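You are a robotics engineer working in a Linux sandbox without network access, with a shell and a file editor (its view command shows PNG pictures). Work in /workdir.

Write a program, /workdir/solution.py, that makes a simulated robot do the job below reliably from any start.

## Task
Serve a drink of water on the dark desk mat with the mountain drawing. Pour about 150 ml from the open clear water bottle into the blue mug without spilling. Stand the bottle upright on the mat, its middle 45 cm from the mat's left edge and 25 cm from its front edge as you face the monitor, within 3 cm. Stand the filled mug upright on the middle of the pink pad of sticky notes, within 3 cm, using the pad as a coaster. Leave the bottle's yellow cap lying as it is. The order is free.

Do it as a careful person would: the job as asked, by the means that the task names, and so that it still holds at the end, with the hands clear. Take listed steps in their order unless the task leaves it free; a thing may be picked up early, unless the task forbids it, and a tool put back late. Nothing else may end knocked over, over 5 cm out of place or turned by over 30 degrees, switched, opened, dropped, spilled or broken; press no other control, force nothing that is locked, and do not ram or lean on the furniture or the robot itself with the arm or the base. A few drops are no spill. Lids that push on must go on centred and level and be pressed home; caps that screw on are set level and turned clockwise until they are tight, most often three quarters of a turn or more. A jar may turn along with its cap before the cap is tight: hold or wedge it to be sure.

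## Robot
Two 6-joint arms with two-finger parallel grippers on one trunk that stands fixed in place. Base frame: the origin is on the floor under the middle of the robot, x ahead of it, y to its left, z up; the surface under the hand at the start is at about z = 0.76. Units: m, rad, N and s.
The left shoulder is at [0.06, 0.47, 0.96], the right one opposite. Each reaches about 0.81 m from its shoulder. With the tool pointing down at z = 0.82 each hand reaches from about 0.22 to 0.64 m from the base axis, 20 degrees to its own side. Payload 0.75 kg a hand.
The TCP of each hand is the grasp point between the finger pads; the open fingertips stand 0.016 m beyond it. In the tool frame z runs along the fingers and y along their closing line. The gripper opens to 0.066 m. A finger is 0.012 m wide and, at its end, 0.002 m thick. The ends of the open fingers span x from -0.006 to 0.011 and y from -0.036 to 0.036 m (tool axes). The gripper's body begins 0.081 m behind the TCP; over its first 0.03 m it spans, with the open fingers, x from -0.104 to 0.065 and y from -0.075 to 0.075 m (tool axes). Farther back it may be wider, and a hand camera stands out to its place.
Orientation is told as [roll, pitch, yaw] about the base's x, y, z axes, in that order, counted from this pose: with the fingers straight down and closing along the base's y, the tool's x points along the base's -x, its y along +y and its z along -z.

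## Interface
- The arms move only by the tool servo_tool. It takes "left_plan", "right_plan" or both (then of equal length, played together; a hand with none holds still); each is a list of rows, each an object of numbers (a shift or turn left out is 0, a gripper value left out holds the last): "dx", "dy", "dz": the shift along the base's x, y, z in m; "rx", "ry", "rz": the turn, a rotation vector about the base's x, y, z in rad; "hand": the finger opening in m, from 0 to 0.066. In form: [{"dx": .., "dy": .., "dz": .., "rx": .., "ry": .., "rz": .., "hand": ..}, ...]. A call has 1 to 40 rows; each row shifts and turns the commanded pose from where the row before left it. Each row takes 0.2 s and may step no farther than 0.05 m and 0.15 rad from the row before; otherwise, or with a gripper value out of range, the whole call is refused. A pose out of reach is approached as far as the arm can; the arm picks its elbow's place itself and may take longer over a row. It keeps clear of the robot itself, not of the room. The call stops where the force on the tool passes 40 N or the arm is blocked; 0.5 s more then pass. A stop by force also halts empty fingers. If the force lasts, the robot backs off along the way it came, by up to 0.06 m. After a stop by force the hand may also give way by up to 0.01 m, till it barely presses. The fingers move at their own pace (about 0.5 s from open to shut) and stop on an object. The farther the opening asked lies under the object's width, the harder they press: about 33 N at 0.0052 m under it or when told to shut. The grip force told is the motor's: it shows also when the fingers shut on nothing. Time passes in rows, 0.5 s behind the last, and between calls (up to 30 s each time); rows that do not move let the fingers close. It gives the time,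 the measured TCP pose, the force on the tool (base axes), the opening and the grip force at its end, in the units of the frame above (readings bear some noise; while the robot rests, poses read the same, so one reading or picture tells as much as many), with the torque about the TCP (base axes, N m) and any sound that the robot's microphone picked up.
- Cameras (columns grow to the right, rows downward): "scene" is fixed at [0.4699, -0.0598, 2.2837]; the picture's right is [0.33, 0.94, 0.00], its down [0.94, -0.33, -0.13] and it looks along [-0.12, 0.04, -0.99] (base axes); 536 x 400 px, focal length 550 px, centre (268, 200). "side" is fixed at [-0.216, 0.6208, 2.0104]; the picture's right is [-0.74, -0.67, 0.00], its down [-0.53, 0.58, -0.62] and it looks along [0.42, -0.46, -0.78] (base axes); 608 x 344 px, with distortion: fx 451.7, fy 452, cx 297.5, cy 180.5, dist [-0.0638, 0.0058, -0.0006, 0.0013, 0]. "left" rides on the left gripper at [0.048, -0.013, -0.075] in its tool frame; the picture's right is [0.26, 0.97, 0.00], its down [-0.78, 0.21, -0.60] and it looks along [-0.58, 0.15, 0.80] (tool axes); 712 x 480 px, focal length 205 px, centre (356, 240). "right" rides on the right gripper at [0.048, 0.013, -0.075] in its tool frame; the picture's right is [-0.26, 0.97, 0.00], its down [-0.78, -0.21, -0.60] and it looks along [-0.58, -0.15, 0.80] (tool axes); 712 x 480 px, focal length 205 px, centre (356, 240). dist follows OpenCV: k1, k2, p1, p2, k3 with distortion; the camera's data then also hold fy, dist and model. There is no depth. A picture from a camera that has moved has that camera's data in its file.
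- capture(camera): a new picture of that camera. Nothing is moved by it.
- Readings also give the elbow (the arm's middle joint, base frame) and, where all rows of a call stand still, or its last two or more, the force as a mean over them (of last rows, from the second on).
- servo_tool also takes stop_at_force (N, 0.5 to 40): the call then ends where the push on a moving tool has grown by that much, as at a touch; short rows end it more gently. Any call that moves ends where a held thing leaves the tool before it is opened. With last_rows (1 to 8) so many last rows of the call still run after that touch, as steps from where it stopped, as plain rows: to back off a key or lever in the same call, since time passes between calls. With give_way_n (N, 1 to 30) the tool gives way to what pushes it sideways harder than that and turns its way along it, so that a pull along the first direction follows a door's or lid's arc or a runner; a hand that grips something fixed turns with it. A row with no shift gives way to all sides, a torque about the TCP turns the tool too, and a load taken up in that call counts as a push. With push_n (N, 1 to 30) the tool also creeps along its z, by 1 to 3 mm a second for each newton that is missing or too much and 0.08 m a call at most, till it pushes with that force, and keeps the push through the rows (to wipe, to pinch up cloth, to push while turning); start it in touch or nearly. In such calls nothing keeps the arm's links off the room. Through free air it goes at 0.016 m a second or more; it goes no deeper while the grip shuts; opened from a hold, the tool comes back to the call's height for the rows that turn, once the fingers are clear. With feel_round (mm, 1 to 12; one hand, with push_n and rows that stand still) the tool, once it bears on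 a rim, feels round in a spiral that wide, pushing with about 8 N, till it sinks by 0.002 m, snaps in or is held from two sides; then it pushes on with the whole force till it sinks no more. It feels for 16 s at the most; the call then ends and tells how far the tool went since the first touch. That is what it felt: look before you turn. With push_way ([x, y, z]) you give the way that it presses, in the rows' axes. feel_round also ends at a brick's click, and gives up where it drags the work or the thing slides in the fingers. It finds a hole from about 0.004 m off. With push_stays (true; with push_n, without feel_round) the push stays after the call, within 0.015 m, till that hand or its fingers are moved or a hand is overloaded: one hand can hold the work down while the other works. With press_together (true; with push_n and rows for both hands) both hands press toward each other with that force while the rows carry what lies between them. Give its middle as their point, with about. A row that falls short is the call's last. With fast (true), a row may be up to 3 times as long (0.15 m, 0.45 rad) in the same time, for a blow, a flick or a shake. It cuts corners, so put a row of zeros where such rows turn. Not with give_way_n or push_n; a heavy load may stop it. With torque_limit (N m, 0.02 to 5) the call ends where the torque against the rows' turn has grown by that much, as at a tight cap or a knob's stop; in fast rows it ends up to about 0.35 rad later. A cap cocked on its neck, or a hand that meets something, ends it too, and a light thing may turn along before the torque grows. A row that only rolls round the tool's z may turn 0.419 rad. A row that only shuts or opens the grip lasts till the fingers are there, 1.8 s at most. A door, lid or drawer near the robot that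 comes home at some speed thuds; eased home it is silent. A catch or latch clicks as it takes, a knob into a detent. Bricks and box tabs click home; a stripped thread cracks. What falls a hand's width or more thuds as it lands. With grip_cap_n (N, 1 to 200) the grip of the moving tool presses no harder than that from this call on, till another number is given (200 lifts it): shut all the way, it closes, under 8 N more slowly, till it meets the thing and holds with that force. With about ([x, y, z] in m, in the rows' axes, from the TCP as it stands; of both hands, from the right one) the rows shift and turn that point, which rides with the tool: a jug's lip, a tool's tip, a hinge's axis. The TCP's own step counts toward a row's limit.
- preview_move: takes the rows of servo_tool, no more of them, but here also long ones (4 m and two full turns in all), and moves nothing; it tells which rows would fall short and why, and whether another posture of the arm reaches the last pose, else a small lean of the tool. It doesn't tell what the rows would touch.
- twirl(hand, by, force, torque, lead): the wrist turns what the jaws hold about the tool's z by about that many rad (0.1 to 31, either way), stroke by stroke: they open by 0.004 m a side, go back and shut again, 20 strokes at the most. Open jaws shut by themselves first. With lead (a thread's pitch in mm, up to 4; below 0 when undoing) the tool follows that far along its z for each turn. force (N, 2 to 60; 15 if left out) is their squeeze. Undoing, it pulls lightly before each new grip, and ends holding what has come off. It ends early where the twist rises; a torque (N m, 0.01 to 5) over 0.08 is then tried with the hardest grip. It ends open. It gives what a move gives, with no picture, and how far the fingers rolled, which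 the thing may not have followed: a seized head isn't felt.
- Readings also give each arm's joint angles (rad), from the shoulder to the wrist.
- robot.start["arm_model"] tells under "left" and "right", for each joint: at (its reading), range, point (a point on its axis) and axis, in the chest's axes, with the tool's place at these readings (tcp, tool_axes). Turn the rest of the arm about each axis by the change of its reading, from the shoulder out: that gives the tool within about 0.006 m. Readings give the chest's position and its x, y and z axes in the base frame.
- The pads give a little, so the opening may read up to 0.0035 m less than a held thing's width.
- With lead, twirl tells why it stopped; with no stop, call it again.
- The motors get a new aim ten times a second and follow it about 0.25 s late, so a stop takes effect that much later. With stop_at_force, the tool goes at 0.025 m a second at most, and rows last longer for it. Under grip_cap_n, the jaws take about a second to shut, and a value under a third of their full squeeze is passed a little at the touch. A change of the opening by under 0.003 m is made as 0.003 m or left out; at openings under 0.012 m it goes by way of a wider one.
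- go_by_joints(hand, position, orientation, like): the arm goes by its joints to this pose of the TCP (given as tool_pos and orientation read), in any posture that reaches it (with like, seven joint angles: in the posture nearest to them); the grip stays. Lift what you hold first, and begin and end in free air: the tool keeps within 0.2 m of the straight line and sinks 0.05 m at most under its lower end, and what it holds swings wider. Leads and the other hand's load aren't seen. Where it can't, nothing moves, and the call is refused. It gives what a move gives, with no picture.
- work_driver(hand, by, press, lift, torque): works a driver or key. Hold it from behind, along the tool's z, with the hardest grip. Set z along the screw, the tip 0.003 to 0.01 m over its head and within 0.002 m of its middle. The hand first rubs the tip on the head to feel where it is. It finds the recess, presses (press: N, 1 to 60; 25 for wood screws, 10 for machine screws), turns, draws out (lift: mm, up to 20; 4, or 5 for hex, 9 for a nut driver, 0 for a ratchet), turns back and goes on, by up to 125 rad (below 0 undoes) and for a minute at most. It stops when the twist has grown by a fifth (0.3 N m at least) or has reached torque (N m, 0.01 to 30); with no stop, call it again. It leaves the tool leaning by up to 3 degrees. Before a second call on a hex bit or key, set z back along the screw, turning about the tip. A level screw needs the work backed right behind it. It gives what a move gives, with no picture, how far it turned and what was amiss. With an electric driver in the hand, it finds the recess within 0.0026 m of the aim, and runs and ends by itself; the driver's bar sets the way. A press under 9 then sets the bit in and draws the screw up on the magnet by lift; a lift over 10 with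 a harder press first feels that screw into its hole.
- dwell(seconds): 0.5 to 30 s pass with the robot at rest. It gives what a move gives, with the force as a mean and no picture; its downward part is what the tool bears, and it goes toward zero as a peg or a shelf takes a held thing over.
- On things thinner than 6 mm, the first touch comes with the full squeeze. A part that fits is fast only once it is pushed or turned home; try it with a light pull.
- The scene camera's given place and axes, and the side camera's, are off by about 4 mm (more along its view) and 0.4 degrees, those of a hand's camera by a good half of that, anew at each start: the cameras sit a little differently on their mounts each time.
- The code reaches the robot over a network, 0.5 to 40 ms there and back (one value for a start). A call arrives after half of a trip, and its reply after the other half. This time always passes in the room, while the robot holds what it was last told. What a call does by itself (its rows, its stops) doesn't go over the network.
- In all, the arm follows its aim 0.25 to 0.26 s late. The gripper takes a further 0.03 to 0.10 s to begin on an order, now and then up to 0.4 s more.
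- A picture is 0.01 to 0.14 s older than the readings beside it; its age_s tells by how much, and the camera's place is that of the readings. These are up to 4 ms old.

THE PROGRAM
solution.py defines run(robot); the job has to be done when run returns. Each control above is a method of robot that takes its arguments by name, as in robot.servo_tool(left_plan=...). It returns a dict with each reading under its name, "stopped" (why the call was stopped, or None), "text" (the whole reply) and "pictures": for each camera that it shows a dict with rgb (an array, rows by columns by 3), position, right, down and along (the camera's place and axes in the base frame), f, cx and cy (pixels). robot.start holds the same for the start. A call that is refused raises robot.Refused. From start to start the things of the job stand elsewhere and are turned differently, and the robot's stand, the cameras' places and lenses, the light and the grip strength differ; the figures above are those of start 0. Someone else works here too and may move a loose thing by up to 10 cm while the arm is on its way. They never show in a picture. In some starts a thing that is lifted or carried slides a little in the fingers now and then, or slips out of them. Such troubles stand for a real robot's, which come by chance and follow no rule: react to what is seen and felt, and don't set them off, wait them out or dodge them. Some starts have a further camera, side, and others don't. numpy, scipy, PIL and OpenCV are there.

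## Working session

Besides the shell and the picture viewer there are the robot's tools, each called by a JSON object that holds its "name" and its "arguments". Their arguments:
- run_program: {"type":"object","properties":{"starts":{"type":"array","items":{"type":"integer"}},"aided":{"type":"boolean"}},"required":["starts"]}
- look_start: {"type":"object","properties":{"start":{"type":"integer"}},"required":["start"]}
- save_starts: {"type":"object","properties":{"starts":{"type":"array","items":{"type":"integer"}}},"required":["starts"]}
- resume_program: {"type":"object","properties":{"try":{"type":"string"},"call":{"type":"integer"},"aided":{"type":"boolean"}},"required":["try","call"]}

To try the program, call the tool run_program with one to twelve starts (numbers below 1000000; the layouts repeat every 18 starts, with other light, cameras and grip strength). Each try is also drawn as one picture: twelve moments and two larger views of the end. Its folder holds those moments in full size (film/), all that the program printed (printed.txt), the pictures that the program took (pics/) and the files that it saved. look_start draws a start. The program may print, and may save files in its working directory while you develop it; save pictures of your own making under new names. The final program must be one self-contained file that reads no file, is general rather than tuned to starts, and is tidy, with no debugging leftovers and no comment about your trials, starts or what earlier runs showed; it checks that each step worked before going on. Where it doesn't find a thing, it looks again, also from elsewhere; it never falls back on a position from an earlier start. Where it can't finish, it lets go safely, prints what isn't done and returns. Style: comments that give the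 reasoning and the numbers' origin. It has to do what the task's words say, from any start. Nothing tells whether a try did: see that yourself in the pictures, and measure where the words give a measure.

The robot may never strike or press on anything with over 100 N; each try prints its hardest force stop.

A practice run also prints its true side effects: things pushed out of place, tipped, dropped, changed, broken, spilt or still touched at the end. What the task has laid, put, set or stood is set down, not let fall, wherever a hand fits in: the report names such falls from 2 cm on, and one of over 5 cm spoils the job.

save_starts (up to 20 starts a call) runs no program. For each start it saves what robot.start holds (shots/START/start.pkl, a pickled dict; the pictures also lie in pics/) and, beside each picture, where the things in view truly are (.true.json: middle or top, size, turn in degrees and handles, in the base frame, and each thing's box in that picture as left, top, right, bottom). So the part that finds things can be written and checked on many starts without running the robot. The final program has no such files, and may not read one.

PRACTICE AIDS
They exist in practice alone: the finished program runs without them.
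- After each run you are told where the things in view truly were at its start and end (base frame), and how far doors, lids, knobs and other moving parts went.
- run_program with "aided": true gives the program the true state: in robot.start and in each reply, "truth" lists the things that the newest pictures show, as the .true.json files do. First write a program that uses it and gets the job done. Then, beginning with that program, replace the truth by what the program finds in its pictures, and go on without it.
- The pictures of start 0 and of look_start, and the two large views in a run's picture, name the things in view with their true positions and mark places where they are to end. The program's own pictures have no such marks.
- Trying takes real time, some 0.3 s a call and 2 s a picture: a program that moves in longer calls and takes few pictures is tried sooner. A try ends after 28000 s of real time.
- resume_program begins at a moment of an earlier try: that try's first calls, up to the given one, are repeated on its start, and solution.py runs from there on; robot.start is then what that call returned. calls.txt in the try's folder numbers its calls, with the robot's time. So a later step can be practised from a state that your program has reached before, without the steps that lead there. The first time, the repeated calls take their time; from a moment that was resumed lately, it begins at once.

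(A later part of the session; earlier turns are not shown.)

```bash
cd /workdir && sed -n 1,330p src/p3_job.py
```

```text
# ---------------------------------------------------------------------------------------------
# An arm
# ---------------------------------------------------------------------------------------------
class Setback(Exception):
    """Something is not as planned. The job goes on from a fresh look at the desk."""


class ForceStop(Setback):
    """A move has ended at the force limit."""


# Paces, in m for each row of 0.2 s. A turn counts as the way of a point at LEVER from its axis.
BRISK, STEADY, GENTLE = 0.03, 0.014, 0.008
LEVER = 0.25

# Friction lets each joint trail its command by about this angle, in the way that it last moved.
SLACK = np.array([0.002, 0.016, 0.007, 0.005, 0.005, 0.005])

# What the opening reads on the 64 mm bottle, which gives, and on the mug's 5 mm wall.
HELD_WIDTH = {"bottle": (0.048, 0.064), "mug": (0.002, 0.009)}

# Resting places: beside the mat, out of the overhead camera's way and higher than the bottle.
REST = {("left", BENT_DOWN): stance_of((0.24, 0.55, 1.06), deg(-30), deg(90)),
        ("right", BENT_DOWN): stance_of((0.24, -0.55, 1.06), deg(10), deg(90)),
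        ("right", BENT_UP): stance_of((0.37, -0.61, 1.06), deg(-24), deg(2))}


class Arm:
    """One arm with its camera. Its true pose is that of the joints as read plus offsets, which
    each look at the mat renews; they change less from pose to pose than the tool's error does."""

    def __init__(self, robot, hand):
        self.robot, self.hand = robot, hand
        self.offsets, self.slack, self.lead = np.zeros(6), SLACK, np.zeros(6)
        self.grip = None
        self.note(robot.start)
        self.camera = self.in_tool_frame(robot.start["pictures"][hand])
        self.first_joints = self.joints

    def note(self, reply):
        self.reply = reply
        self.width = reply[self.hand + "_gripper_width"]
        self.wrist = BENT_DOWN if reply[self.hand + "_joint angles"][5] > 0 else BENT_UP
        axes = Rotation.from_euler("xyz", reply[self.hand + "_orientation"]).as_matrix() @ TOOL_DOWN
        self.joints = joints_of(self.hand, self.wrist, np.array(reply[self.hand + "_tool_pos"]), axes)
        if self.grip is not None:
            low, high = HELD_WIDTH[self.grip.name]
            if not low < self.width < high:
                name, self.grip = self.grip.name, None
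                raise Setback(f"the {name} is not in the {self.hand} hand")
        if why := reply["stopped"]:
            self.lead = np.zeros(6)  # a stop resets the command to where the arm is
            raise (ForceStop if "force" in why else Setback)(why)

    @property
    def pose(self):
        return pose_from_joints(self.hand, self.joints + self.offsets)

    @property
    def stance(self):
        pos, axes = self.pose
        azimuth, roll, pitch = Rotation.from_matrix(axes @ TOOL_AHEAD.T).as_euler("ZXY")
        return stance_of(pos, azimuth, pitch, -roll)

    @property
    def load(self):
        """The foot and axis of what the hand holds."""
        return self.grip.thing(self.pose)

    def picture(self):
        return self.robot.capture(camera=self.hand)["pictures"][self.hand]

    def in_tool_frame(self, picture):
        view, (pos, axes) = View(picture), pose_from_joints(self.hand, self.joints)
        return view.placed(axes.T @ (view.pos - pos), axes.T @ view.axes)

    def find_camera(self):
        """Correct the camera's place on the hand, from two pictures of the open fingers."""
        error = mount_error([self.camera, self.in_tool_frame(self.picture())])
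        self.camera = self.camera.moved(error, np.eye(3))

    def mounted(self, view, joints):
        pos, axes = pose_from_joints(self.hand, joints + self.offsets)
        return view.placed(pos + axes @ self.camera.pos, axes @ self.camera.axes)

    def view(self):
        return self.mounted(View(self.picture()), self.joints)

    def correct(self, pose, joints):
        """Note that the hand truly had this pose when its joints read so."""
        self.offsets = wrap(joints_of(self.hand, self.wrist, *pose) - joints)

    def locate(self, mat, view, joints):
        """The view, located on the mat if enough of that shows. The readings are up to 8 degrees
        off; once corrected, they drift by less than 3."""
        view = self.mounted(view, joints)
        for span in (3, 8) if self.offsets.any() else (8,):
            located = mat.locate(view, span)
            if located is not None:
                axes = located.axes @ self.camera.axes.T
                self.correct((located.pos - axes @ self.camera.pos, axes), joints)
                return located
        return view

    def look(self, mat):
        return self.locate(mat, View(self.picture()), self.joints)

    def send(self, rows):
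        for first in range(0, len(rows), 40):
            self.note(self.robot.servo_tool(**{self.hand + "_plan": rows[first:first + 40]}))

    def set_opening(self, opening):
        if abs(self.width - opening) > 0.003:
            self.send([{"hand": opening}])

    def follow(self, pos, axes):
        """Play a row for each pose. The command leads each joint by its slack; the lead builds
        up over the first few millimetres, so that a tiny correction does not overshoot."""
        way = joints_of(self.hand, self.wrist, pos, axes) - self.offsets
        way = np.unwrap(np.vstack([self.joints, way]), axis=0)
        leads = [self.lead]
        for step in np.diff(way, axis=0):
            leads.append(np.clip(leads[-1] + 3 * step, -self.slack, self.slack))
        pos, axes = pose_from_joints(self.hand, way + leads)
        rows = []
        for shift, rotation in zip(np.diff(pos, axis=0), map(turn_between, axes, axes[1:])):
            parts = 1 + int(max(np.linalg.norm(shift) / 0.048, np.linalg.norm(rotation) / 0.145))
            values = (np.r_[shift, rotation] / parts).tolist()
            rows += [dict(zip(("dx", "dy", "dz", "rx", "ry", "rz"), values))] * parts
        self.lead = leads[-1]
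        self.send(rows)
        return way[-1] - way[0], wrap(self.joints - way[0]), leads[-1] - leads[0]

    def learn_slack(self, asked, moved, added):
        """After a short move in free air: a joint that has moved is at the end of its slack,
        and where it turned back, it misses its aim by twice the error of that slack."""
        went = (np.abs(moved) > 0.001) & (moved * asked > 0)
        turned_back = went & (np.abs(added) > self.slack)
        self.slack = np.clip(self.slack + turned_back * 0.4 * (asked - moved) * np.sign(asked), 0.4 * SLACK, 1.6 * SLACK)
        self.lead = np.where(went, np.sign(asked) * self.slack, np.clip(self.lead, -0.7 * self.slack, 0.7 * self.slack))

    def move(self, stances, pace):
        """From where the hand is, through these stances. With the arm stretched out, friction
        alone may read as 40 N, so only a second stop is taken for an obstacle."""
        stances = np.atleast_2d(stances)
        try:
            self.glide(stances, pace)
        except ForceStop:
            away = np.c_[stances[:, :3] - self.stance[:3], LEVER * wrap(stances - self.stance)[:, 3:]]
            self.glide(stances[np.linalg.norm(away, axis=1).argmin():], min(pace, STEADY))

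    def glide(self, stances, pace):
        """Cut the way through these stances into rows of an even pace, and play them."""
        pos, axes = (np.concatenate([now[None], then])
                     for now, then in zip(self.pose, pose_of(stances)))
        turns = Rotation.from_matrix(axes)
        steps = np.maximum(np.linalg.norm(np.diff(pos, axis=0), axis=1),
                           LEVER * (turns[1:] * turns[:-1].inv()).magnitude())
        along = np.r_[0, np.cumsum(steps + 1e-9)]
        at = np.linspace(0, along[-1], 2 + int(along[-1] / pace))[1:]
        outcome = self.follow(np.stack([np.interp(at, along, part) for part in pos.T], -1),
                              Slerp(along, turns)(at).as_matrix())
        if along[-1] < 0.02:  # over a longer way the arm's sag changes too
            self.learn_slack(*outcome)

    def settle(self, stance, pace):
        """Move there and make up what the soft joints leave over: to 3 mm and a degree."""
        pos, axes = pose_of(stance)
        for _ in range(4):
            self.move(stance, pace)
            off = np.linalg.norm(self.pose[0] - pos)
            if off < 0.003 and np.linalg.norm(turn_between(axes, self.pose[1])) < deg(1):
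                return
        if off > 0.012:
            raise Setback(f"the {self.hand} hand does not get to its place")

    def change_posture(self, wrist):
        """Bend the wrist the other way; only for an empty hand at its resting place."""
        pos, axes = pose_of(REST[self.hand, wrist])
        like = list(self.reply[self.hand + "_joint angles"][:4]) + [0.0, float(wrist), 0.0]
        orientation = Rotation.from_matrix(axes @ TOOL_DOWN.T).as_euler("xyz")
        self.note(self.robot.go_by_joints(hand=self.hand, position=pos.tolist(),
                                          orientation=orientation.tolist(), like=like))
        if self.wrist != wrist:
            raise Setback(f"the {self.hand} wrist has not changed its posture")

    def take(self, name, thing):
        """Shut the fingers on a thing that stands there; the opening tells if they have it."""
        self.send([{"hand": 0.0}])
        self.grip = Grip.seen(name, thing, self.pose)
        self.note(self.reply)

    def lower_and_release(self, floor):
        """Lower the load until it stands at about this height. Friction hides the touch from
        the force reading, so it is told by the hand staying behind its command."""
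        stalls = 0
        for _ in range(14):
            pos, axes = self.pose
            with suppress(ForceStop):
                self.follow((pos - 0.004 * UP)[None], axes[None])
            stalls = stalls + 1 if pos[2] - self.pose[0][2] < 0.0015 else 0
            if stalls >= (2 if self.load[0][2] < floor + 0.005 else 4):
                break
        name, self.grip = self.grip.name, None
        self.set_opening(MUG_OPENING if name == "mug" else WIDE_OPEN)


# ---------------------------------------------------------------------------------------------
# The job
# ---------------------------------------------------------------------------------------------
MOVED = 0.015    # a thing that shows this far from its place has been moved; fits are good to 5 mm
ENOUGH_ML = 138  # below this the drink is topped up
ROUNDS = 14      # the longest plan takes four; the rest are for setbacks


class Job:
    def __init__(self, robot):
        self.robot = robot
        self.arms = {hand: Arm(robot, hand) for hand in SHOULDER}
        self.left, self.right = self.arms["left"], self.arms["right"]
        self.desk = self.mat = None
        self.height_error = 0.0
        self.poured, self.mug_carried = 0.0, False
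        self.dry_tilt = FIRST_TILT  # a tilt at which the bottle is known not to run yet
        self.mouth_error = np.zeros(3)  # where the left hand sees its mouth, less where it should be

    # Seeing ----------------------------------------------------------------------------------
    def overhead(self):
        view = View(self.robot.capture(camera="scene")["pictures"]["scene"])
        return view.moved(self.height_error * UP, np.eye(3))

    def map_desk(self):
        """Clear the overhead camera's view, find the mat and locate both hands on it."""
        for arm in self.arms.values():
            arm.move(REST[arm.hand, BENT_DOWN], BRISK)
            arm.set_opening(WIDE_OPEN)
        view = self.overhead()
        found = find_mat(view) or find_mat(View(self.robot.start["pictures"]["scene"]))
        if found is None:
            raise Setback("the desk mat is not to be seen")
        middle, yaw, self.height_error = found
        self.mat = MatMap(view.moved(self.height_error * UP, np.eye(3)), middle)
        # The robot faces the monitor, so the mat's front edge is at -x and its left at +y.
        goal = (middle + (BOTTLE_FROM_FRONT - MAT_HALF[0]) * heading(yaw)
                + (MAT_HALF[1] - BOTTLE_FROM_LEFT) * heading(yaw + np.pi / 2))
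        self.desk = Desk(middle, goal)
        for arm in self.arms.values():
            arm.find_camera()
            arm.locate(self.mat, arm.camera, arm.first_joints)
            if not arm.offsets.any():
                arm.look(self.mat)

    def spot(self, view, name):
        """Where a thing stands, if it shows clearly anywhere on the mat. Each limit is about
        two thirds of the least that the thing scores in full view."""
        desk, half = self.desk, MAT_HALF + 0.03
        if name != "mug":
            finder, limit = {"pad": (find_pad, 0.4), "cap": (find_cap, 0.6), "bottle": (find_bottle, 0.11)}[name]
            foot, quality = finder(view, desk.middle, half)
            return foot if quality > limit else None
        foot, quality = find_mug(view, desk.middle, half, 0.0)
        if quality < 0.42:
            return None
        foot, quality = fit_rim(view, foot)
        if desk.footing(foot)[2] > MAT_Z:
            foot, quality = fit_rim(view, find_mug(view, foot, 0.03, PAD_H)[0])
        return foot if quality > 0.3 else None

    def views_from_elsewhere(self):
        """The overhead view, then as many more as are asked for, from the hands above the mat."""
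        yield self.overhead()
        yield self.overhead()
        for arm, side in ((self.left, 1), (self.right, -1)):
            self.take_posture(arm, BENT_DOWN)
            for out in (0.25, 0.05):
                y = np.clip(self.desk.middle[1] + side * out, *sorted([-0.05 * side, 0.4 * side]))
                arm.move(stance_of((0.3, y, 1.08), deg(-20 * side), deg(90)), BRISK)
                yield arm.look(self.mat)
            arm.move(REST[arm.hand, BENT_DOWN], BRISK)

    def survey(self):
        """Find everything anew, with both hands at rest."""
        desk, missing = self.desk, ["pad", "mug", "bottle"]
        for count, view in enumerate(self.views_from_elsewhere()):
            if count == 0:
                desk.cap = self.spot(view, "cap")
            for name in list(missing):
                if (foot := self.spot(view, name)) is not None:
                    setattr(desk, name, foot)
                    missing.remove(name)
                    if name == "mug":
                        desk.handle = find_handle(view, foot)
            # The mug hides a pad that it stands on.
            if "pad" in missing and "mug" not in missing and desk.footing(desk.mug)[2] > MAT_Z:
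                missing.remove("pad")
            if not missing:
                break
        for arm in self.arms.values():
            self.park(arm)
        if missing:
            raise Setback(f"no upright {' or '.join(missing)} is to be seen")

    def keep_track(self):
        """Note what has been moved since; a thing that an arm hides is taken to have stayed."""
        view = self.overhead()
        held = [arm.grip.name for arm in self.arms.values() if arm.grip is not None]
        for name in ("pad", "cap", "mug", "bottle"):
            foot, known = None if name in held else self.spot(view, name), getattr(self.desk, name)
            if foot is not None and (known is None or level_distance(foot, known) > MOVED):
                print(f"The {name} now stands at {foot[:2].round(3)}.")
                setattr(self.desk, name, foot)
                if name == "mug":
                    self.desk.handle = find_handle(view, foot)

    def confirm_mug(self, view, expected):
        """Measure the mug in a hand's view; it has to stand where the plan has it."""
        found, _ = find_mug(view, expected, 0.03, expected[2] - MAT_Z)
        foot, quality = max((fit_rim(view, start) for start in (found, self.desk.mug)),
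                            key=lambda fit: fit[1])
        if quality < 0.3 or level_distance(foot, expected) > MOVED:
            raise Setback("the mug is not where it was")
        self.desk.mug = foot

    def sight_bottle(self, spread):
        """The bottle's pose in the right hand's view, within about spread of its known place."""
        known = self.desk.bottle
        bottle = fit_bottle(self.right.view(), (known, UP), spread)
        if bottle is None or np.linalg.norm(bottle[0] - known) > MOVED + spread:
```

```bash
cd /workdir && sed -n 330,640p src/p3_job.py
```

```text
        if bottle is None or np.linalg.norm(bottle[0] - known) > MOVED + spread:
            raise Setback("the bottle is not where it was")
        return bottle

    def check_load(self, arm):
        """See how the load sits in the fingers now: it sags there, and it may have slid."""
        if arm.grip.name == "mug":
            thing = fit_held_mug(arm.look(self.mat), arm.load)
        else:
            thing = fit_bottle(arm.view(), arm.load, 0.005)
        if thing is not None:
            arm.grip = Grip.seen(arm.grip.name, thing, arm.pose)

    # Getting about ---------------------------------------------------------------------------
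    def route(self, arm, goal):
        """A way round the things and the other arm. A load stays level, at its height."""
        other = self.left if arm is self.right else self.right
        others = arm_balls(other.hand, other.joints + other.offsets, other.width)
        ends = np.array([arm.stance, goal])
        straight = bearing(ends[:, :3] - SHOULDER[arm.hand])
        ends[:, 3] = straight + wrap(ends[:, 3] - straight)
        spread = (0.04, 0.04, 0.05, 0.15, 0.1, 0) if arm.grip is None else (0.05, 0.05, 0, 0.2, 0, 0)
        room_at = lambda stances: self.desk.room(arm.hand, arm.wrist, stances, arm.width, arm.grip, others=others)
        return plan_route(room_at, ends[0], ends[1], spread)

    def travel(self, arm, goal):
        """Go there. A long way has a halt 15 cm before its end, to look at what lies ahead."""
        pace = BRISK if arm.grip is None else STEADY
        for halting in (True, False):
            way = self.route(arm, goal)
            if way is None:
                raise Setback(f"there is no way for the {arm.hand} hand")
            to_go = np.linalg.norm(way[:, :3] - goal[:3], axis=1)
            if not halting or to_go[0] < 0.22:
                return arm.move(way[1:], pace)
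            arm.move(way[1:np.argmax(to_go < 0.15)], pace)
            self.keep_track()
            if arm.grip is None and arm.wrist == BENT_DOWN:
                arm.look(self.mat)

    def withdraw(self, arm):
        """Take the empty fingers off what they were at. They leave the bottle upward, where it
        narrows: a finger that is drawn back along its side rolls it out of place."""
        stance = arm.stance
        if arm.wrist == BENT_UP and level_distance(stance[:3], self.desk.bottle) < 0.06:
            arm.set_opening(WIDE_OPEN)
            above = np.r_[stance[:2], max(stance[2], MAT_Z + GRIP_HEIGHT + OFF_BOTTLE), stance[3:]]
            arm.move(above, GENTLE)
            arm.move(shifted(above, -OFF_BOTTLE * heading(stance[3])), STEADY)
        elif arm.wrist == BENT_DOWN and stance[2] < MAT_Z + 0.15:
            arm.set_opening(max(arm.width, MUG_OPENING))
            arm.move(np.r_[stance[:2], MAT_Z + 0.17, stance[3:]], STEADY)

    def park(self, arm):
        rest = REST[arm.hand, arm.wrist]
        if np.linalg.norm(arm.pose[0] - rest[:3]) > 0.04:
            self.withdraw(arm)
            way = self.route(arm, rest)
            if way is None:  # straight up first; at the resting height nothing stands in the way
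                arm.move(np.r_[arm.stance[:2], rest[2], arm.stance[3:]], GENTLE)
            arm.move(rest if way is None else way[1:], BRISK)

    def take_posture(self, arm, wrist):
        if arm.wrist != wrist:
            self.park(arm)
            arm.change_posture(wrist)

    def clear_hands(self):
        """Stand a load on the nearest free place, and bring both hands to rest."""
        for arm in (self.right, self.left):
            if arm.grip is not None:
                self.put_aside(arm)
            self.park(arm)

    # Picking up and setting down -------------------------------------------------------------
    def lift(self, arm):
        """Lift the load clear and hold it upright."""
        foot, azimuth = arm.load[0] + CARRY_HEIGHT * UP, arm.stance[3]
        arm.move(shifted(arm.stance, CARRY_HEIGHT * UP), GENTLE)
        self.check_load(arm)
        arm.move(arm.grip.stance(foot, azimuth), GENTLE)

    def set_down(self, arm, foot, azimuth):
        """Stand the load on this foot, from just above it, and take the hand off it."""
        name = arm.grip.name
        arm.settle(arm.grip.stance(foot + 0.009 * UP, azimuth), GENTLE)
        setattr(self.desk, name, foot)
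        arm.lower_and_release(foot[2])
        self.withdraw(arm)

    def setting_azimuth(self, arm, foot):
        """An azimuth at which the load can be stood here and the hand taken off, or None."""
        if arm.grip.name == "bottle":
            return plan_bottle_azimuth(self.desk, foot, arm.grip)
        azimuths, _, room = mug_room(self.desk, arm.hand, arm.grip, foot)
        twist = wrap(azimuths - arm.stance[3])
        best = best_of(np.minimum(room, handle_room(self.desk, foot, self.desk.handle + twist)), 0.004 * np.abs(twist))
        return best and azimuths[best[0]]

    def put_aside(self, arm):
        self.keep_track()
        self.check_load(arm)
        name, here = arm.grip.name, arm.load[0]
        spots = self.desk.free_spots(("mug", "handle") if name == "mug" else ("bottle",))
        spots = list(spots[np.argsort(level_distance(spots, here))])
        for foot in [self.desk.goal] * (name == "bottle") + spots:
            azimuth = self.setting_azimuth(arm, foot)
            way = None if azimuth is None else self.route(arm, arm.grip.stance(foot + CARRY_HEIGHT * UP, azimuth))
            if way is not None:
                arm.move(way[1:], STEADY)
                return self.set_down(arm, foot, azimuth)
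        self.set_down(arm, self.desk.footing(here), arm.stance[3])

    def carry_mug(self, plan):
        desk, arm = self.desk, self.arms[plan.hand]
        start, to_pad = desk.mug, level_distance(plan.target, desk.pad) < PLACED
        over = lambda height: plan.grip.stance(desk.mug + height * UP, plan.taking)
        self.take_posture(arm, BENT_DOWN)
        arm.set_opening(MUG_OPENING)
        self.travel(arm, over(0.09))
        for height in (0.035, 0.0):  # at 35 mm the fingertips are level with the rim
            self.confirm_mug(arm.look(self.mat), start)
            arm.settle(over(height), STEADY)
        arm.take("mug", (desk.mug, UP))
        self.lift(arm)

        self.keep_track()
        foot = pad_target(desk, plan.handle) if to_pad else plan.target
        self.travel(arm, arm.grip.stance(foot + CARRY_HEIGHT * UP, plan.setting))
        desk.handle = plan.handle
        self.keep_track()
        self.check_load(arm)
        if to_pad and level_distance(foot, desk.pad) > MOVED:
            raise Setback("the pad is not where it was")
        self.set_down(arm, foot, plan.setting)
        self.mug_carried = True

    def take_bottle(self):
        desk, arm = self.desk, self.right
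        start, azimuth = desk.bottle, plan_bottle_azimuth(desk, desk.bottle)
        if azimuth is None:
            raise Setback("there is no room to take the bottle")
        self.take_posture(arm, BENT_UP)
        arm.set_opening(WIDE_OPEN)
        self.travel(arm, bottle_approach(BOTTLE_GRIP, start, azimuth, 0.14))
        self.keep_track()
        if level_distance(desk.bottle, start) > MOVED:
            raise Setback("the bottle has been moved")
        self.line_up_with_bottle(azimuth)
        arm.take("bottle", self.reach_round_bottle(azimuth))
        self.lift(arm)

    def line_up_with_bottle(self, azimuth):
        """Bring the fingertips to either side of the bottle, just short of touching it. From the
        side, the mat's waves are too easily mistaken for each other, so here it is the bottle
        that tells where the hand is, and how it leans."""
        arm, foot = self.right, self.desk.bottle
        for step, back in enumerate((0.075, 0.048, 0.035, 0.034, 0.033, 0.032, 0.031)):
            seen, axis = self.sight_bottle(0.012 if step == 0 else 0.004)
            (pos, axes), upright = arm.pose, turn(np.cross(axis, UP))
            arm.correct((foot + upright @ (pos - seen), upright @ axes), arm.joints)
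            stance = bottle_approach(BOTTLE_GRIP, foot, azimuth, back)
            aside = (arm.pose[0] - stance[:3]) @ heading(azimuth + np.pi / 2)
            if step > 2 and abs(aside) < 0.001:  # what the jaws have to spare on each side
                return
            arm.move(stance, STEADY if step == 0 else GENTLE)

    def reach_round_bottle(self, azimuth):
        """Slide the fingers in, and return the bottle's pose. A finger that brushes the bottle
        rolls it on or makes it lean; aiming at its foot follows it and lets it stand up."""
        desk, arm = self.desk, self.right
        for back in (0.021, 0.010, 0.0, 0.0, 0.0, 0.0):
            arm.move(bottle_approach(BOTTLE_GRIP, desk.bottle, azimuth, back), GENTLE)
            foot, axis = self.sight_bottle(0.004)
            upright = axis[2] > np.cos(deg(1.5))  # the tilt is measured to half a degree
            desk.bottle = foot + LABEL_Z * (axis - UP) if upright else foot
            to_go = (BOTTLE_GRIP.stance(desk.bottle, azimuth)[:3] - arm.pose[0]) @ heading(azimuth)
            if upright and to_go < 0.004:
                break
        return foot, axis

    def stand_bottle(self):
        desk, arm = self.desk, self.right
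        self.keep_track()
        azimuth = self.setting_azimuth(arm, desk.goal)
        if azimuth is None:
            raise Setback("the bottle's place is not free")
        self.travel(arm, arm.grip.stance(desk.goal + CARRY_HEIGHT * UP, azimuth))
        self.check_load(arm)
        self.set_down(arm, desk.goal, azimuth)

    # Pouring ---------------------------------------------------------------------------------
    def watch(self):
        """Look into the mug with the left hand. Corrects where the mug and the bottle's mouth
        are, and returns the millilitres, or None while no water line shows."""
        view, arm = self.left.view(), self.right
        foot, quality = fit_rim(view, self.desk.mug)
        if quality < 0.25:
            raise Setback("the mug is not where it was")
        self.desk.mug, (bottle, axis) = foot, arm.load
        if axis[2] < np.cos(deg(50)):
            expected = bottle + self.mouth_error
            (seen, _), quality = fit_ring(view, (expected, axis), 0.006, 0.0)
            if quality > 0.2:  # half of the correction each time averages the noise out
                self.mouth_error += (seen - expected) / 2
        return water_in_mug(view, foot)

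    def pour(self, azimuth):
        """Tilt in small steps until the drink is in the mug, and bring the bottle upright.
        Each degree lets out up to 20 ml, over several seconds, so the tilt is only raised
        while the flow is less than would bring the rest in 4 s."""
        arm, tilt, levels = self.right, 0.0, []
        self.mouth_error = np.zeros(3)

        def tilt_to(new, pace=STEADY):
            nonlocal tilt
            tilts, tilt = np.linspace(tilt, new, 2 + int(abs(new - tilt) / deg(4)))[1:], new
            aim = self.desk.mug - self.mouth_error * np.minimum(tilts / FIRST_TILT, 1)[:, None]
            arm.move(pouring_stance(arm.grip, aim, azimuth, tilts), pace)

        try:
            tilt_to(FIRST_TILT)
            self.watch()
            tilt_to(self.dry_tilt)
            while tilt < LAST_TILT:
                ml, now = self.watch(), arm.reply["t"]
                if ml is not None:
                    levels.append((now, ml))
                    (then, before), self.poured = levels[-3:][0], ml
                    rate = (ml - before) / (now - then) if now > then else 15.0
                    # The next look is 0.8 s away; stop at the one that is nearer to the mark.
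                    if ml + 0.4 * max(rate, 0) >= DRINK_ML:
                        break
                    step = deg(0.7) * (rate < np.clip((DRINK_ML - ml) / 4, 4, 15))
                elif levels:  # the line has been lost: wait for it, but never tilt on blindly
                    step = 0.0
                    if now > levels[-1][0] + 3:
                        break
                elif tilt < deg(92):
                    step = deg(1.5) if tilt < deg(76) else deg(1)
                else:  # a level bottle has given all but 150 ml, seen or not
                    raise Setback("no water shows in the mug")
                tilt_to(tilt + step)
            self.dry_tilt = max(tilt - deg(4), FIRST_TILT)
            tilt_to(tilt - deg(14), BRISK)
        finally:
            if arm.grip is not None:
                tilt_to(0.0)

    def serve(self, azimuth, watching):
        desk, start = self.desk, self.desk.mug
        self.left.set_opening(WIDE_OPEN)
        self.travel(self.left, watching)
        self.confirm_mug(self.left.look(self.mat), start)
        self.take_bottle()
        self.keep_track()
        self.confirm_mug(self.left.look(self.mat), start)
        self.travel(self.right, pouring_stance(self.right.grip, desk.mug, azimuth, np.zeros(())))
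        for _ in range(3):
            self.check_load(self.right)
            self.pour(azimuth)
            self.poured = self.watch() or self.poured
            print(f"The mug holds {self.poured:.0f} ml.")
            if self.poured >= ENOUGH_ML:
                break
        self.stand_bottle()

    # The order of things ---------------------------------------------------------------------
    def undone(self):
        """What is left to do, by the last survey."""
        desk = self.desk or Desk(None, None)
        placed = lambda foot, aim: foot is not None and aim is not None and level_distance(foot, aim) < PLACED
        return [what for what, done in (("pour the drink", self.poured >= ENOUGH_ML),
                                        ("stand the bottle on its place", placed(desk.bottle, desk.goal)),
                                        ("stand the mug on the pad", placed(desk.mug, desk.pad))) if not done]

    def next_step(self):
        desk = self.desk
        if self.poured < ENOUGH_ML:
            # Once the mug has been carried to a place for pouring, any fair plan there will do.
            pour = plan_pour(desk)
            carry = None if pour and self.mug_carried else plan_before_pour(desk)
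            if pour and carry is None:
                return self.serve(*pour[:2])
        elif level_distance(desk.bottle, desk.goal) > PLACED and plan_bottle_azimuth(desk, desk.goal) is not None:
            self.take_bottle()
            return self.stand_bottle()
        else:
            carry = plan_mug_to_pad(desk)
        if carry is None:
            raise Setback("there is no room for the next step")
        self.carry_mug(carry)

    def run(self):
        for rounds_left in reversed(range(ROUNDS)):
            try:
                if self.desk is None:
                    self.map_desk()
                self.clear_hands()
                self.survey()
                if not self.undone():
                    return print("Done: the drink is served.")
                if rounds_left > 1:  # the last rounds only clear the hands
                    self.next_step()
            except (Setback, self.robot.Refused) as setback:
                print(f"Setback: {setback}.")
        print("Not done:", "; ".join(self.undone()) or "the final check")


def run(robot):
    Job(robot).run()
```

```bash
cd /workdir && cat dev/trace.py dev/g4.py dev/g5.py dev/h1.py dev/common.py dev/show.sh; ls runs
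```

```text
# ======== development wrapper (not part of the final file) ========
import time as _time, pickle as _pickle, traceback as _tb, builtins as _b
np.set_printoptions(precision=1, suppress=True, linewidth=220)
_OUT = None; _LOG = []; _S = dict(t=0.0, n=0, cpu=0.0)
def _w(*a):
    _OUT.write(f"[{_S['n']:3d} {_S['t']:6.1f}] " + ' '.join(str(x) for x in a) + '\n'); _OUT.flush()
def print(*a):
    _b.print(f"[{_S['n']}]", *a); _w('PRINT', *a)
def _mm(v): return np.round(np.asarray(v, float) * 1000, 1)
def _dg(v): return np.round(np.degrees(v), 1)
class _Robot:
    def __init__(s, r): s.r = r; s.start = r.start; s.Refused = r.Refused; s.truth = None
    def __getattr__(s, name):
        def call(**kw):
            t0 = _time.time(); r = getattr(s.r, name)(**kw); _S['n'] += 1
            _S['wall_' + name] = _S.get('wall_' + name, 0) + _time.time() - t0
            if 't' in r: _S['t'] = r['t']
            if r.get('truth'): s.truth = r['truth']
            if name == 'capture':
                _S['pic'] = (_S['n'], kw['camera'], r['pictures'][kw['camera']])
                tr = {t['name']: (_mm(t['centre']).tolist(), t.get('tilt')) for t in r.get('truth') or [] if t['name'] in ('mug', 'water bottle', 'sticky notes') and 'centre' in t}
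                if tr: _w('  truth', tr)
            else:
                extra = [l for l in r['text'].split('\n') if not l.startswith(('left', 'right', 'chest', 't:', 'stops so'))]
                if extra or r['stopped']: _w('  TEXT', extra, r['stopped'])
                _LOG.append(dict(kind=name, n=_S['n'], kw=kw, r={k: v for k, v in r.items() if k not in ('pictures', 'truth', 'text')}))
            return r
        return call
def _wrap(owner, name, show, before=False):
    f = owner[name] if isinstance(owner, dict) else getattr(owner, name)
    def g(*a, **k):
        if before: _w(name, show(a, None))
        t0 = _time.process_time(); r = f(*a, **k); dt = _time.process_time() - t0
        if not before:
            try: _w(' ', name, show(a, r), f'({dt:.1f}s)' if dt > 0.25 else '')
            except Exception as e: _w(' ', name, 'show failed', repr(e))
        return r
    if isinstance(owner, dict): owner[name] = g
    else: setattr(owner, name, g)
def _keep(kind, view, **kw):
    _LOG.append(dict(kind=kind, n=_S['pic'][0], cam=_S['pic'][1], pos=view.pos, axes=view.axes, **kw)); return ''
def _err(a, r):
    arm = a[0]; pos, axes = pose_of(np.atleast_2d(a[1])[-1]); p, R = arm.pose
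    return f"{arm.hand} to {_mm(pos)} err(tool) {_mm(axes.T @ (p - pos))} rot {_dg(axes.T @ turn_between(axes, R))} w {arm.width:.4f} F {arm.reply[arm.hand + '_contact_force']} sl {_mm(arm.slack).round()}"
_G = globals()
_wrap(Arm, 'move', _err)
_wrap(Arm, 'correct', lambda a, r: f"{a[0].hand} offs {_dg(a[0].offsets)} q {_dg(a[0].joints)}")
_wrap(Arm, 'find_camera', lambda a, r: f"{a[0].hand} {_mm(a[0].camera.pos)}")
_wrap(Arm, 'take', lambda a, r: f"{a[0].hand} width {a[0].width} foot(tool) {_mm(a[0].grip.foot)}")
_wrap(Arm, 'set_opening', lambda a, r: f"{a[0].hand} width {a[0].width} at {_mm(a[0].pose[0])}")
_wrap(Arm, 'follow', lambda a, r: _LOG.append(dict(kind='follow', n=_S['n'], hand=a[0].hand, want=joints_of(a[0].hand, a[0].wrist, a[1], a[2]) - a[0].offsets, got=a[0].joints, slack=a[0].slack.copy(), outcome=r)) or (f"load {_mm(a[0].load[0])} tilt {_dg(np.arccos(a[0].load[1][2]))}" if a[0].grip else ''))
_wrap(MatMap, 'locate', lambda a, r: f"span {a[2]} " + ('FAILED' if r is None else f"{_mm(r.pos - a[1].pos)} {_dg(turn_between(a[1].axes, r.axes))}"))
_wrap(_G, 'find_mat', lambda a, r: r and f"{_mm(r[0])} {_dg(r[1])} {_mm(r[2])}")
for _n in ('find_pad', 'find_cap', 'find_bottle', 'find_mug'):
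    _wrap(_G, _n, lambda a, r: f"{_mm(r[0])} q {r[1]:.2f}")
_wrap(_G, 'fit_rim', lambda a, r: f"{_mm(r[0])} q {r[1]:.2f}" + _keep('rim', a[0], start=a[1], fit=r))
_wrap(_G, 'find_handle', lambda a, r: _dg(r))
def _fm(a, r): _S['q'] = r[1]; return r
_fm0 = fit_marks; fit_marks = lambda *a: _fm(a, _fm0(*a))
_fl0 = fit_label
def fit_label(*a):
    r = _fl0(*a); _S['ql'] = r[1]; return r
_fr0 = fit_ring
def fit_ring(*a):
    r = _fr0(*a); _S['qr'] = r[1]
    if a[2]: _w('  fit_ring', f"d {_mm(r[0][0] - a[1][0])} q {r[1]:.2f}", _keep('fit_ring', a[0], start=a[1], fit=r))
    return r
for _n in ('fit_bottle', 'fit_held_mug'):
    _wrap(_G, _n, lambda a, r, _n=_n: ('NONE' if r is None else f"foot {_mm(r[0])} dlabel {_mm(r[0] - a[1][0] + .09 * (r[1] - a[1][1]))} lean {_dg(r[1][:2])}") + (f" q {_S['ql']:.2f}/{_S['qr']:.2f}" if _n == 'fit_bottle' else f" q {_S['q']:.2f}") + _keep(_n, a[0], start=a[1], fit=r))
_wrap(_G, 'water_in_mug', lambda a, r: f"{r}" + _keep('water', a[0], start=a[1], fit=r))
_wrap(_G, 'plan_route', lambda a, r: 'NONE' if r is None else f"room {_mm(a[0](r)[[0, -1]])} min {_mm(a[0](r).min())} len {_mm(np.linalg.norm(np.diff(r[:, :3], axis=0), axis=1).sum())}")
_wrap(Job, 'carry_mug', lambda a, r: f"{a[1].hand} pitch {_dg(a[1].grip.stance(np.zeros(3), 0.)[4])} side {np.sign(a[1].grip.foot[1])} az {_dg(a[1].taking)}->{_dg(a[1].setting)} to {_mm(a[1].target)} merit {_mm(a[1].merit)}", True)
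_wrap(Job, 'serve', lambda a, r: f"az {_dg(a[1])} watch {_mm(a[2][:3])} {_dg(a[2][3:])}", True)
for _n in ('survey', 'take_bottle', 'stand_bottle', 'pour', 'put_aside', 'lift', 'set_down', 'park', 'keep_track', 'travel'):
    _wrap(Job, _n, lambda a, r: '-----', True)
def run(robot):
    global _OUT
    _OUT = open('out.txt', 'w'); t0 = _time.time(); r = _Robot(robot); job = None
    try:
        job = Job(r); job.run()
        d = job.desk; _b.print('bottle-goal', _mm(d.bottle - d.goal), 'mug-pad', _mm(d.mug - d.pad))
    except Exception:
        _w(_tb.format_exc()); raise
    finally:
        _w('wall', _time.time() - t0, 'cpu', _time.process_time(), {k: round(v) for k, v in _S.items() if k.startswith('wall')})
        _pickle.dump(_LOG, open('log.pkl', 'wb'))
from h1 import *
from c1 import cam_of
from g3 import botpts
import time
def track_label(before, after, bottle):
    foot, axis = bottle
    around = np.linspace(-0.75, 0.75, 28) * flank_angle(before, bottle, BOTTLE_R)
    points = on_thing(before, bottle, around, BOTTLE_R, np.linspace(LABEL_LOW, LABEL_TOP, 28)[:, None])
    moved = lambda at, tries: at @ turn(tries[:, 3:]).transpose(0, 2, 1) + tries[:, None, :3]
    ways = np.eye(6); ways[0,:3] = -axis
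    best = np.array([0.012, 0, 0, 0, 0, 0.0])
    for blur, spread in ((4.0, (0.015, 0.0005, 0.001, 0.02, 0.08, 0.01)), (1.5, (0.001, 0.0005, 0.001, 0.02, 0.02, 0.01))):
        detail = lambda view: cv2.GaussianBlur(view.red, (0, 0), blur) - cv2.GaussianBlur(view.red, (0, 0), 2.5 * blur)
        pattern, image = unit(before.read(detail(before), points)), detail(after)
        def score(tries):
            at = moved(points, tries @ ways)
            return unit(after.read(image, at) * after.sees(at) + 1e-6) @ pattern
        best, quality = climb(score, best, spread, 12, 400)
    b = best @ ways
    return (turn(b[3:]) @ foot + b[:3], turn(b[3:]) @ axis), quality, best
def tool_views(run):
    d,L,P=runlog(run+'/'); T=truths(d); cp=cam_of(d); seen=set()
    for e in L:
        if e['kind']=='servo_tool' and 'right_plan' in e['kw']: last=e['r']
        if e['kind'] not in('fit_label','fit_bottle') or e['n'] in seen: continue
        seen.add(e['n']); v0=View(pic(P[e['n']]))
        R=Rot.from_euler('xyz',last['right_orientation']).as_matrix()@TOOL_DOWN; A=e['axes']@(R.T@v0.axes).T; p=e['pos']-A@cp
        tl=lambda b:(A.T@(b[0]-p),A.T@b[1])
        yield e['n'],last['right_gripper_width']<.064,v0.placed(cp,A.T@e['axes']),tl(e['start']),(p,A),T.get(e['n'],{}).get('water bottle',([0,0,0],-1))
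if __name__=='__main__':
  ims=[]
  for run in runs(sys.argv[1]):
    ref=None; out=[]
    for n,held,v,prior,(p,A),tr in tool_views(run):
        if not held: last=(v,prior); ref=None; continue
        if ref is None: ref=(last[0],fit_bottle(last[0],last[1],.004)); ref0=ref[1]
        if ref[1] is None: continue
        t=time.time(); (f,u),q,b=track_label(ref[0],v,ref[1]); t=time.time()-t
        out.append(f"  {n} slide {b[0]*1000:.1f} y {b[1]*1000:.1f} z {b[2]*1000:.1f} rot {np.degrees(b[3:])} q {q:.2f} | maplean {np.degrees((A@u)[:2])} true {tr[1]} dz {(p+A@(f+.107*u))[2]*1000-tr[0][2]:.1f}")
        if q<float(sys.argv[2]): im=draw(v,[(botpts(v,(f,u)),(255,0,0))],(190,0,510,480)); cv2.putText(im,run[4:]+f" {n}",(5,470),0,.8,(255,255,0),2); ims.append(im)
    print(run[4:],f'{t:.1f}s'); print('\n'.join(out))
  if ims: sheet(ims[:12],4,'/workdir/v/a.png')
from g4 import *
VERB=1
def track_label(before, after, bottle, W=dict(red=1,green=1,ring=1)):
    foot, axis = bottle
    rows, columns = 36, 20
    around = np.linspace(-0.8, 0.8, columns) * flank_angle(before, bottle, BOTTLE_R)
    label = on_thing(before, bottle, around, BOTTLE_R, np.linspace(LABEL_LOW - 0.002, LABEL_TOP + 0.002, rows)[:, None])
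    on, off = (on_thing(before, bottle, np.linspace(0, 2 * np.pi, 40, endpoint=False), r, RING_Z) for r in (RING_R, RING_R + np.array([[-0.005], [0.004]])))
    ways = np.eye(6); ways[0,:3] = -axis; ways[3,3:] = axis
    moved = lambda at, tries: at @ turn(tries[:, 3:]).transpose(0, 2, 1) + tries[:, None, :3]
    def pattern(view, image, points):
        values = np.where(view.sees(points)[..., None], view.read(image, points), np.nan).reshape(len(points), rows, columns, 2)
        steps = [np.diff(values, axis=k).reshape(len(points), -1) for k in (1, 2)]
        return unit(np.nan_to_num(np.tanh(np.hstack(steps) / 0.15)) + 1e-6)
    prior=np.array([1,.003,.008,.1,.25,.03])
    def search(start, blur, spread):
        old, new = (cv2.GaussianBlur(cv2.merge([view.red*W['red'], view.green*W['green']]), (0, 0), blur) for view in (before, after))
        known = pattern(before, old, label[None])[0]
        def score(tries):
            t = tries @ ways
            return pattern(after, new, moved(label, t)) @ known + W['ring']*after.excess(after.yellow)(moved(on, t), moved(off, t)) - 0.01*np.sum((tries/prior)**2,1)
        return climb(score, start, spread, 10, 300)
    fits=[]
    for slid, z in [(s,z) for s in (0, 0.008, 0.018, 0.032) for z in (0,-0.007)]:
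        best, q0 = search(np.array([slid, 0, z, 0, -5*slid, 0]), 3.0, (0.004, 0.001, 0.002, 0.02, 0.06, 0.01))
        fits.append(search(best, 1.5, (0.002, 0.0005, 0.002, 0.02, 0.04, 0.01)))
    if VERB: print('     ',[(round(f[0][0]*1000),round(f[0][2]*1000),round(np.degrees(f[0][4])),round(f[1],2)) for f in fits])
    best, quality = max(fits, key=lambda f: f[1])
    b = best @ ways
    return (turn(b[3:]) @ foot + b[:3], turn(b[3:]) @ axis), quality, best
if __name__=='__main__':
  ims=[]
  for run in sum((runs(a) for a in sys.argv[2:]),[]):
    ref=None; out=[]
    for n,held,v,prior,(p,A),tr in tool_views(run):
        if not held: last=(v,prior); ref=None; continue
        if ref is None: ref=(last[0],fit_bottle(last[0],last[1],.004)); ref0=ref[1]
        if ref[1] is None: continue
        t=time.time(); (f,u),q,b=track_label(ref[0],v,ref[1]); t=time.time()-t
        out.append(f"  {n} slide {b[0]*1000:.1f} y {b[1]*1000:.1f} z {b[2]*1000:.1f} rot {np.degrees(b[3:])} q {q:.2f} | maplean {np.degrees((A@u)[:2])} true {tr[1]} dz {(p+A@(f+.107*u))[2]*1000-tr[0][2]:.1f}")
        if b[0]>float(sys.argv[1]) or q<.5: im=draw(v,[(botpts(v,(f,u)),(255,0,0))],(190,0,510,480)); cv2.putText(im,run[4:]+f" {n}",(5,470),0,.8,(255,255,0),2); ims.append(im)
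    print(run[4:],f'{t:.1f}s'); print('\n'.join(out))
  if ims: sheet(ims[:12],4,'/workdir/v/a.png')
from common import *
from lib import *
import sys,re,ast
np.set_printoptions(precision=1,suppress=True,linewidth=200)
def truths(d):
    T={}
    for l in open(d+'/out.txt'):
        m=re.match(r'\[ *(\d+) +[\d.]+\] +truth (.*)',l)
        if m: T[int(m[1])]=ast.literal_eval(m[2])
    return T
def draw(v,pts_list,box=None,k=1,gamma=.7):
    im=(255*(v.rgb/255.)**gamma).astype(np.uint8); box=box or (0,0,im.shape[1],im.shape[0]); im=cv2.resize(im[box[1]:box[3],box[0]:box[2]],None,fx=k,fy=k,interpolation=cv2.INTER_CUBIC)
    for pts,c in pts_list:
        for u in v.project(pts).reshape(-1,2): cv2.circle(im,tuple(np.round((u+0.5-box[:2])*k-0.5).astype(int)),1,c,-1)
    return im
def mugpts(v,m):
    a=np.linspace(0,2*np.pi,70); dist=np.linalg.norm(np.cross(v.pos-m[0],m[1])); fl=np.arccos(min(MUG_R/dist,.99))
    return np.vstack([on_thing(v,m,a,MUG_R,MUG_H),on_thing(v,m,np.linspace(-fl,fl,20),MUG_R,0.0),on_thing(v,m,[[-fl],[fl]],MUG_R,np.linspace(0,MUG_H,20))])
def runs(pat): return [d.split('/')[-1] for d in sorted(glob.glob('/workdir/runs/'+pat+'*'))]
if __name__=='__main__':
    ims=[]
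    for run in runs('00[67]'):
        d,L,P=runlog(run+'/'); T=truths(d)
        es=[e for e in L if e['kind']=='fit_held_mug']
        for i,e in enumerate(es):
            v=View(pic(P[e['n']])).placed(e['pos'],e['axes']); (f,u),q=e['fit']
            print(run,e['n'],e['cam'],'prior tilt %.1f fit tilt %.1f true'%(np.degrees(np.arccos(e['start'][1][2])),np.degrees(np.arccos(u[2]))),T[e['n']]['mug'][1],'dz %.1f'%((f+u*.0475)[2]*1000-T[e['n']]['mug'][0][2]),'q %.2f'%q)
            if i==0:
                im=draw(v,[(mugpts(v,e['start']),(0,255,0)),(mugpts(v,(f,u)),(255,0,0))],(100,0,612,400)); cv2.putText(im,run,(5,390),0,.6,(255,255,0),1); ims.append(im)
    sheet(ims,3,'/workdir/v/a.png')
import pickle, json, glob, numpy as np, cv2
from scipy.spatial.transform import Rotation as Rot
def load(st): return pickle.load(open(f'/workdir/shots/{st}/start.pkl','rb'))
def truth(st):
    T={}
    for f in glob.glob(f'/workdir/shots/{st}/pics/*.true.json'):
        for t in json.load(open(f))['things']:
            if 'centre' in t: T[t['name']]=t
    return T
def pic(path):
    p=json.load(open(path.replace('.png','.json'))); p={k:(np.array(v) if isinstance(v,list) else v) for k,v in p.items()}
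    p['rgb']=np.ascontiguousarray(cv2.imread(path)[:,:,::-1]); return p
def sheet(ims,cols,out,rgb=True):
    ims=list(ims)
    while len(ims)%cols: ims.append(np.zeros_like(ims[0]))
    im=np.vstack([np.hstack(ims[i:i+cols]) for i in range(0,len(ims),cols)])
    cv2.imwrite(out,im[:,:,::-1] if rgb and im.ndim==3 else im)
def runlog(run):
    """log entries, and pictures by call number"""
    d=sorted(glob.glob(f'/workdir/runs/{run}*' if not run.endswith('/') else f'/workdir/runs/{run[:-1]}'))[0]; L=pickle.load(open(d+'/log.pkl','rb'))
    ns=[int(l.split()[0]) for l in open(d+'/calls.txt') if 'capture' in l]
    fs=sorted(f for f in glob.glob(d+'/pics/*.png') if not f.split('/')[-1].startswith('000'))
    assert len(ns)==len(fs),(len(ns),len(fs))
    return d,L,dict(zip(ns,fs))
#!/bin/sh
# show.sh run from to : condensed log
grep -v -E "\]   follow +$|find_cap|-----$|set_opening" $1/out.txt | awk -v a=$2 -v b=$3 '{n=substr($0,2,3)+0; if(n>=a&&n<=b)print}' | sed -E "s/'water bottle'/B/; s/'mug'/M/; s/, 'sticky notes'.*//; s/ F \[[^]]*\]//; s/\.0([],])/\1/g; s/ +/ /g" | cut -c1-170
002_start0
003_start5
004_start5
005_start0
006_start3
006_start8
007_start1
007_start10
007_start12
007_start16
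007_start2
007_start4
007_start6
007_start9
008_start11
008_start13
008_start14
008_start15
008_start17
008_start19
008_start20
008_start26
008_start3
008_start34
008_start5
008_start7
```

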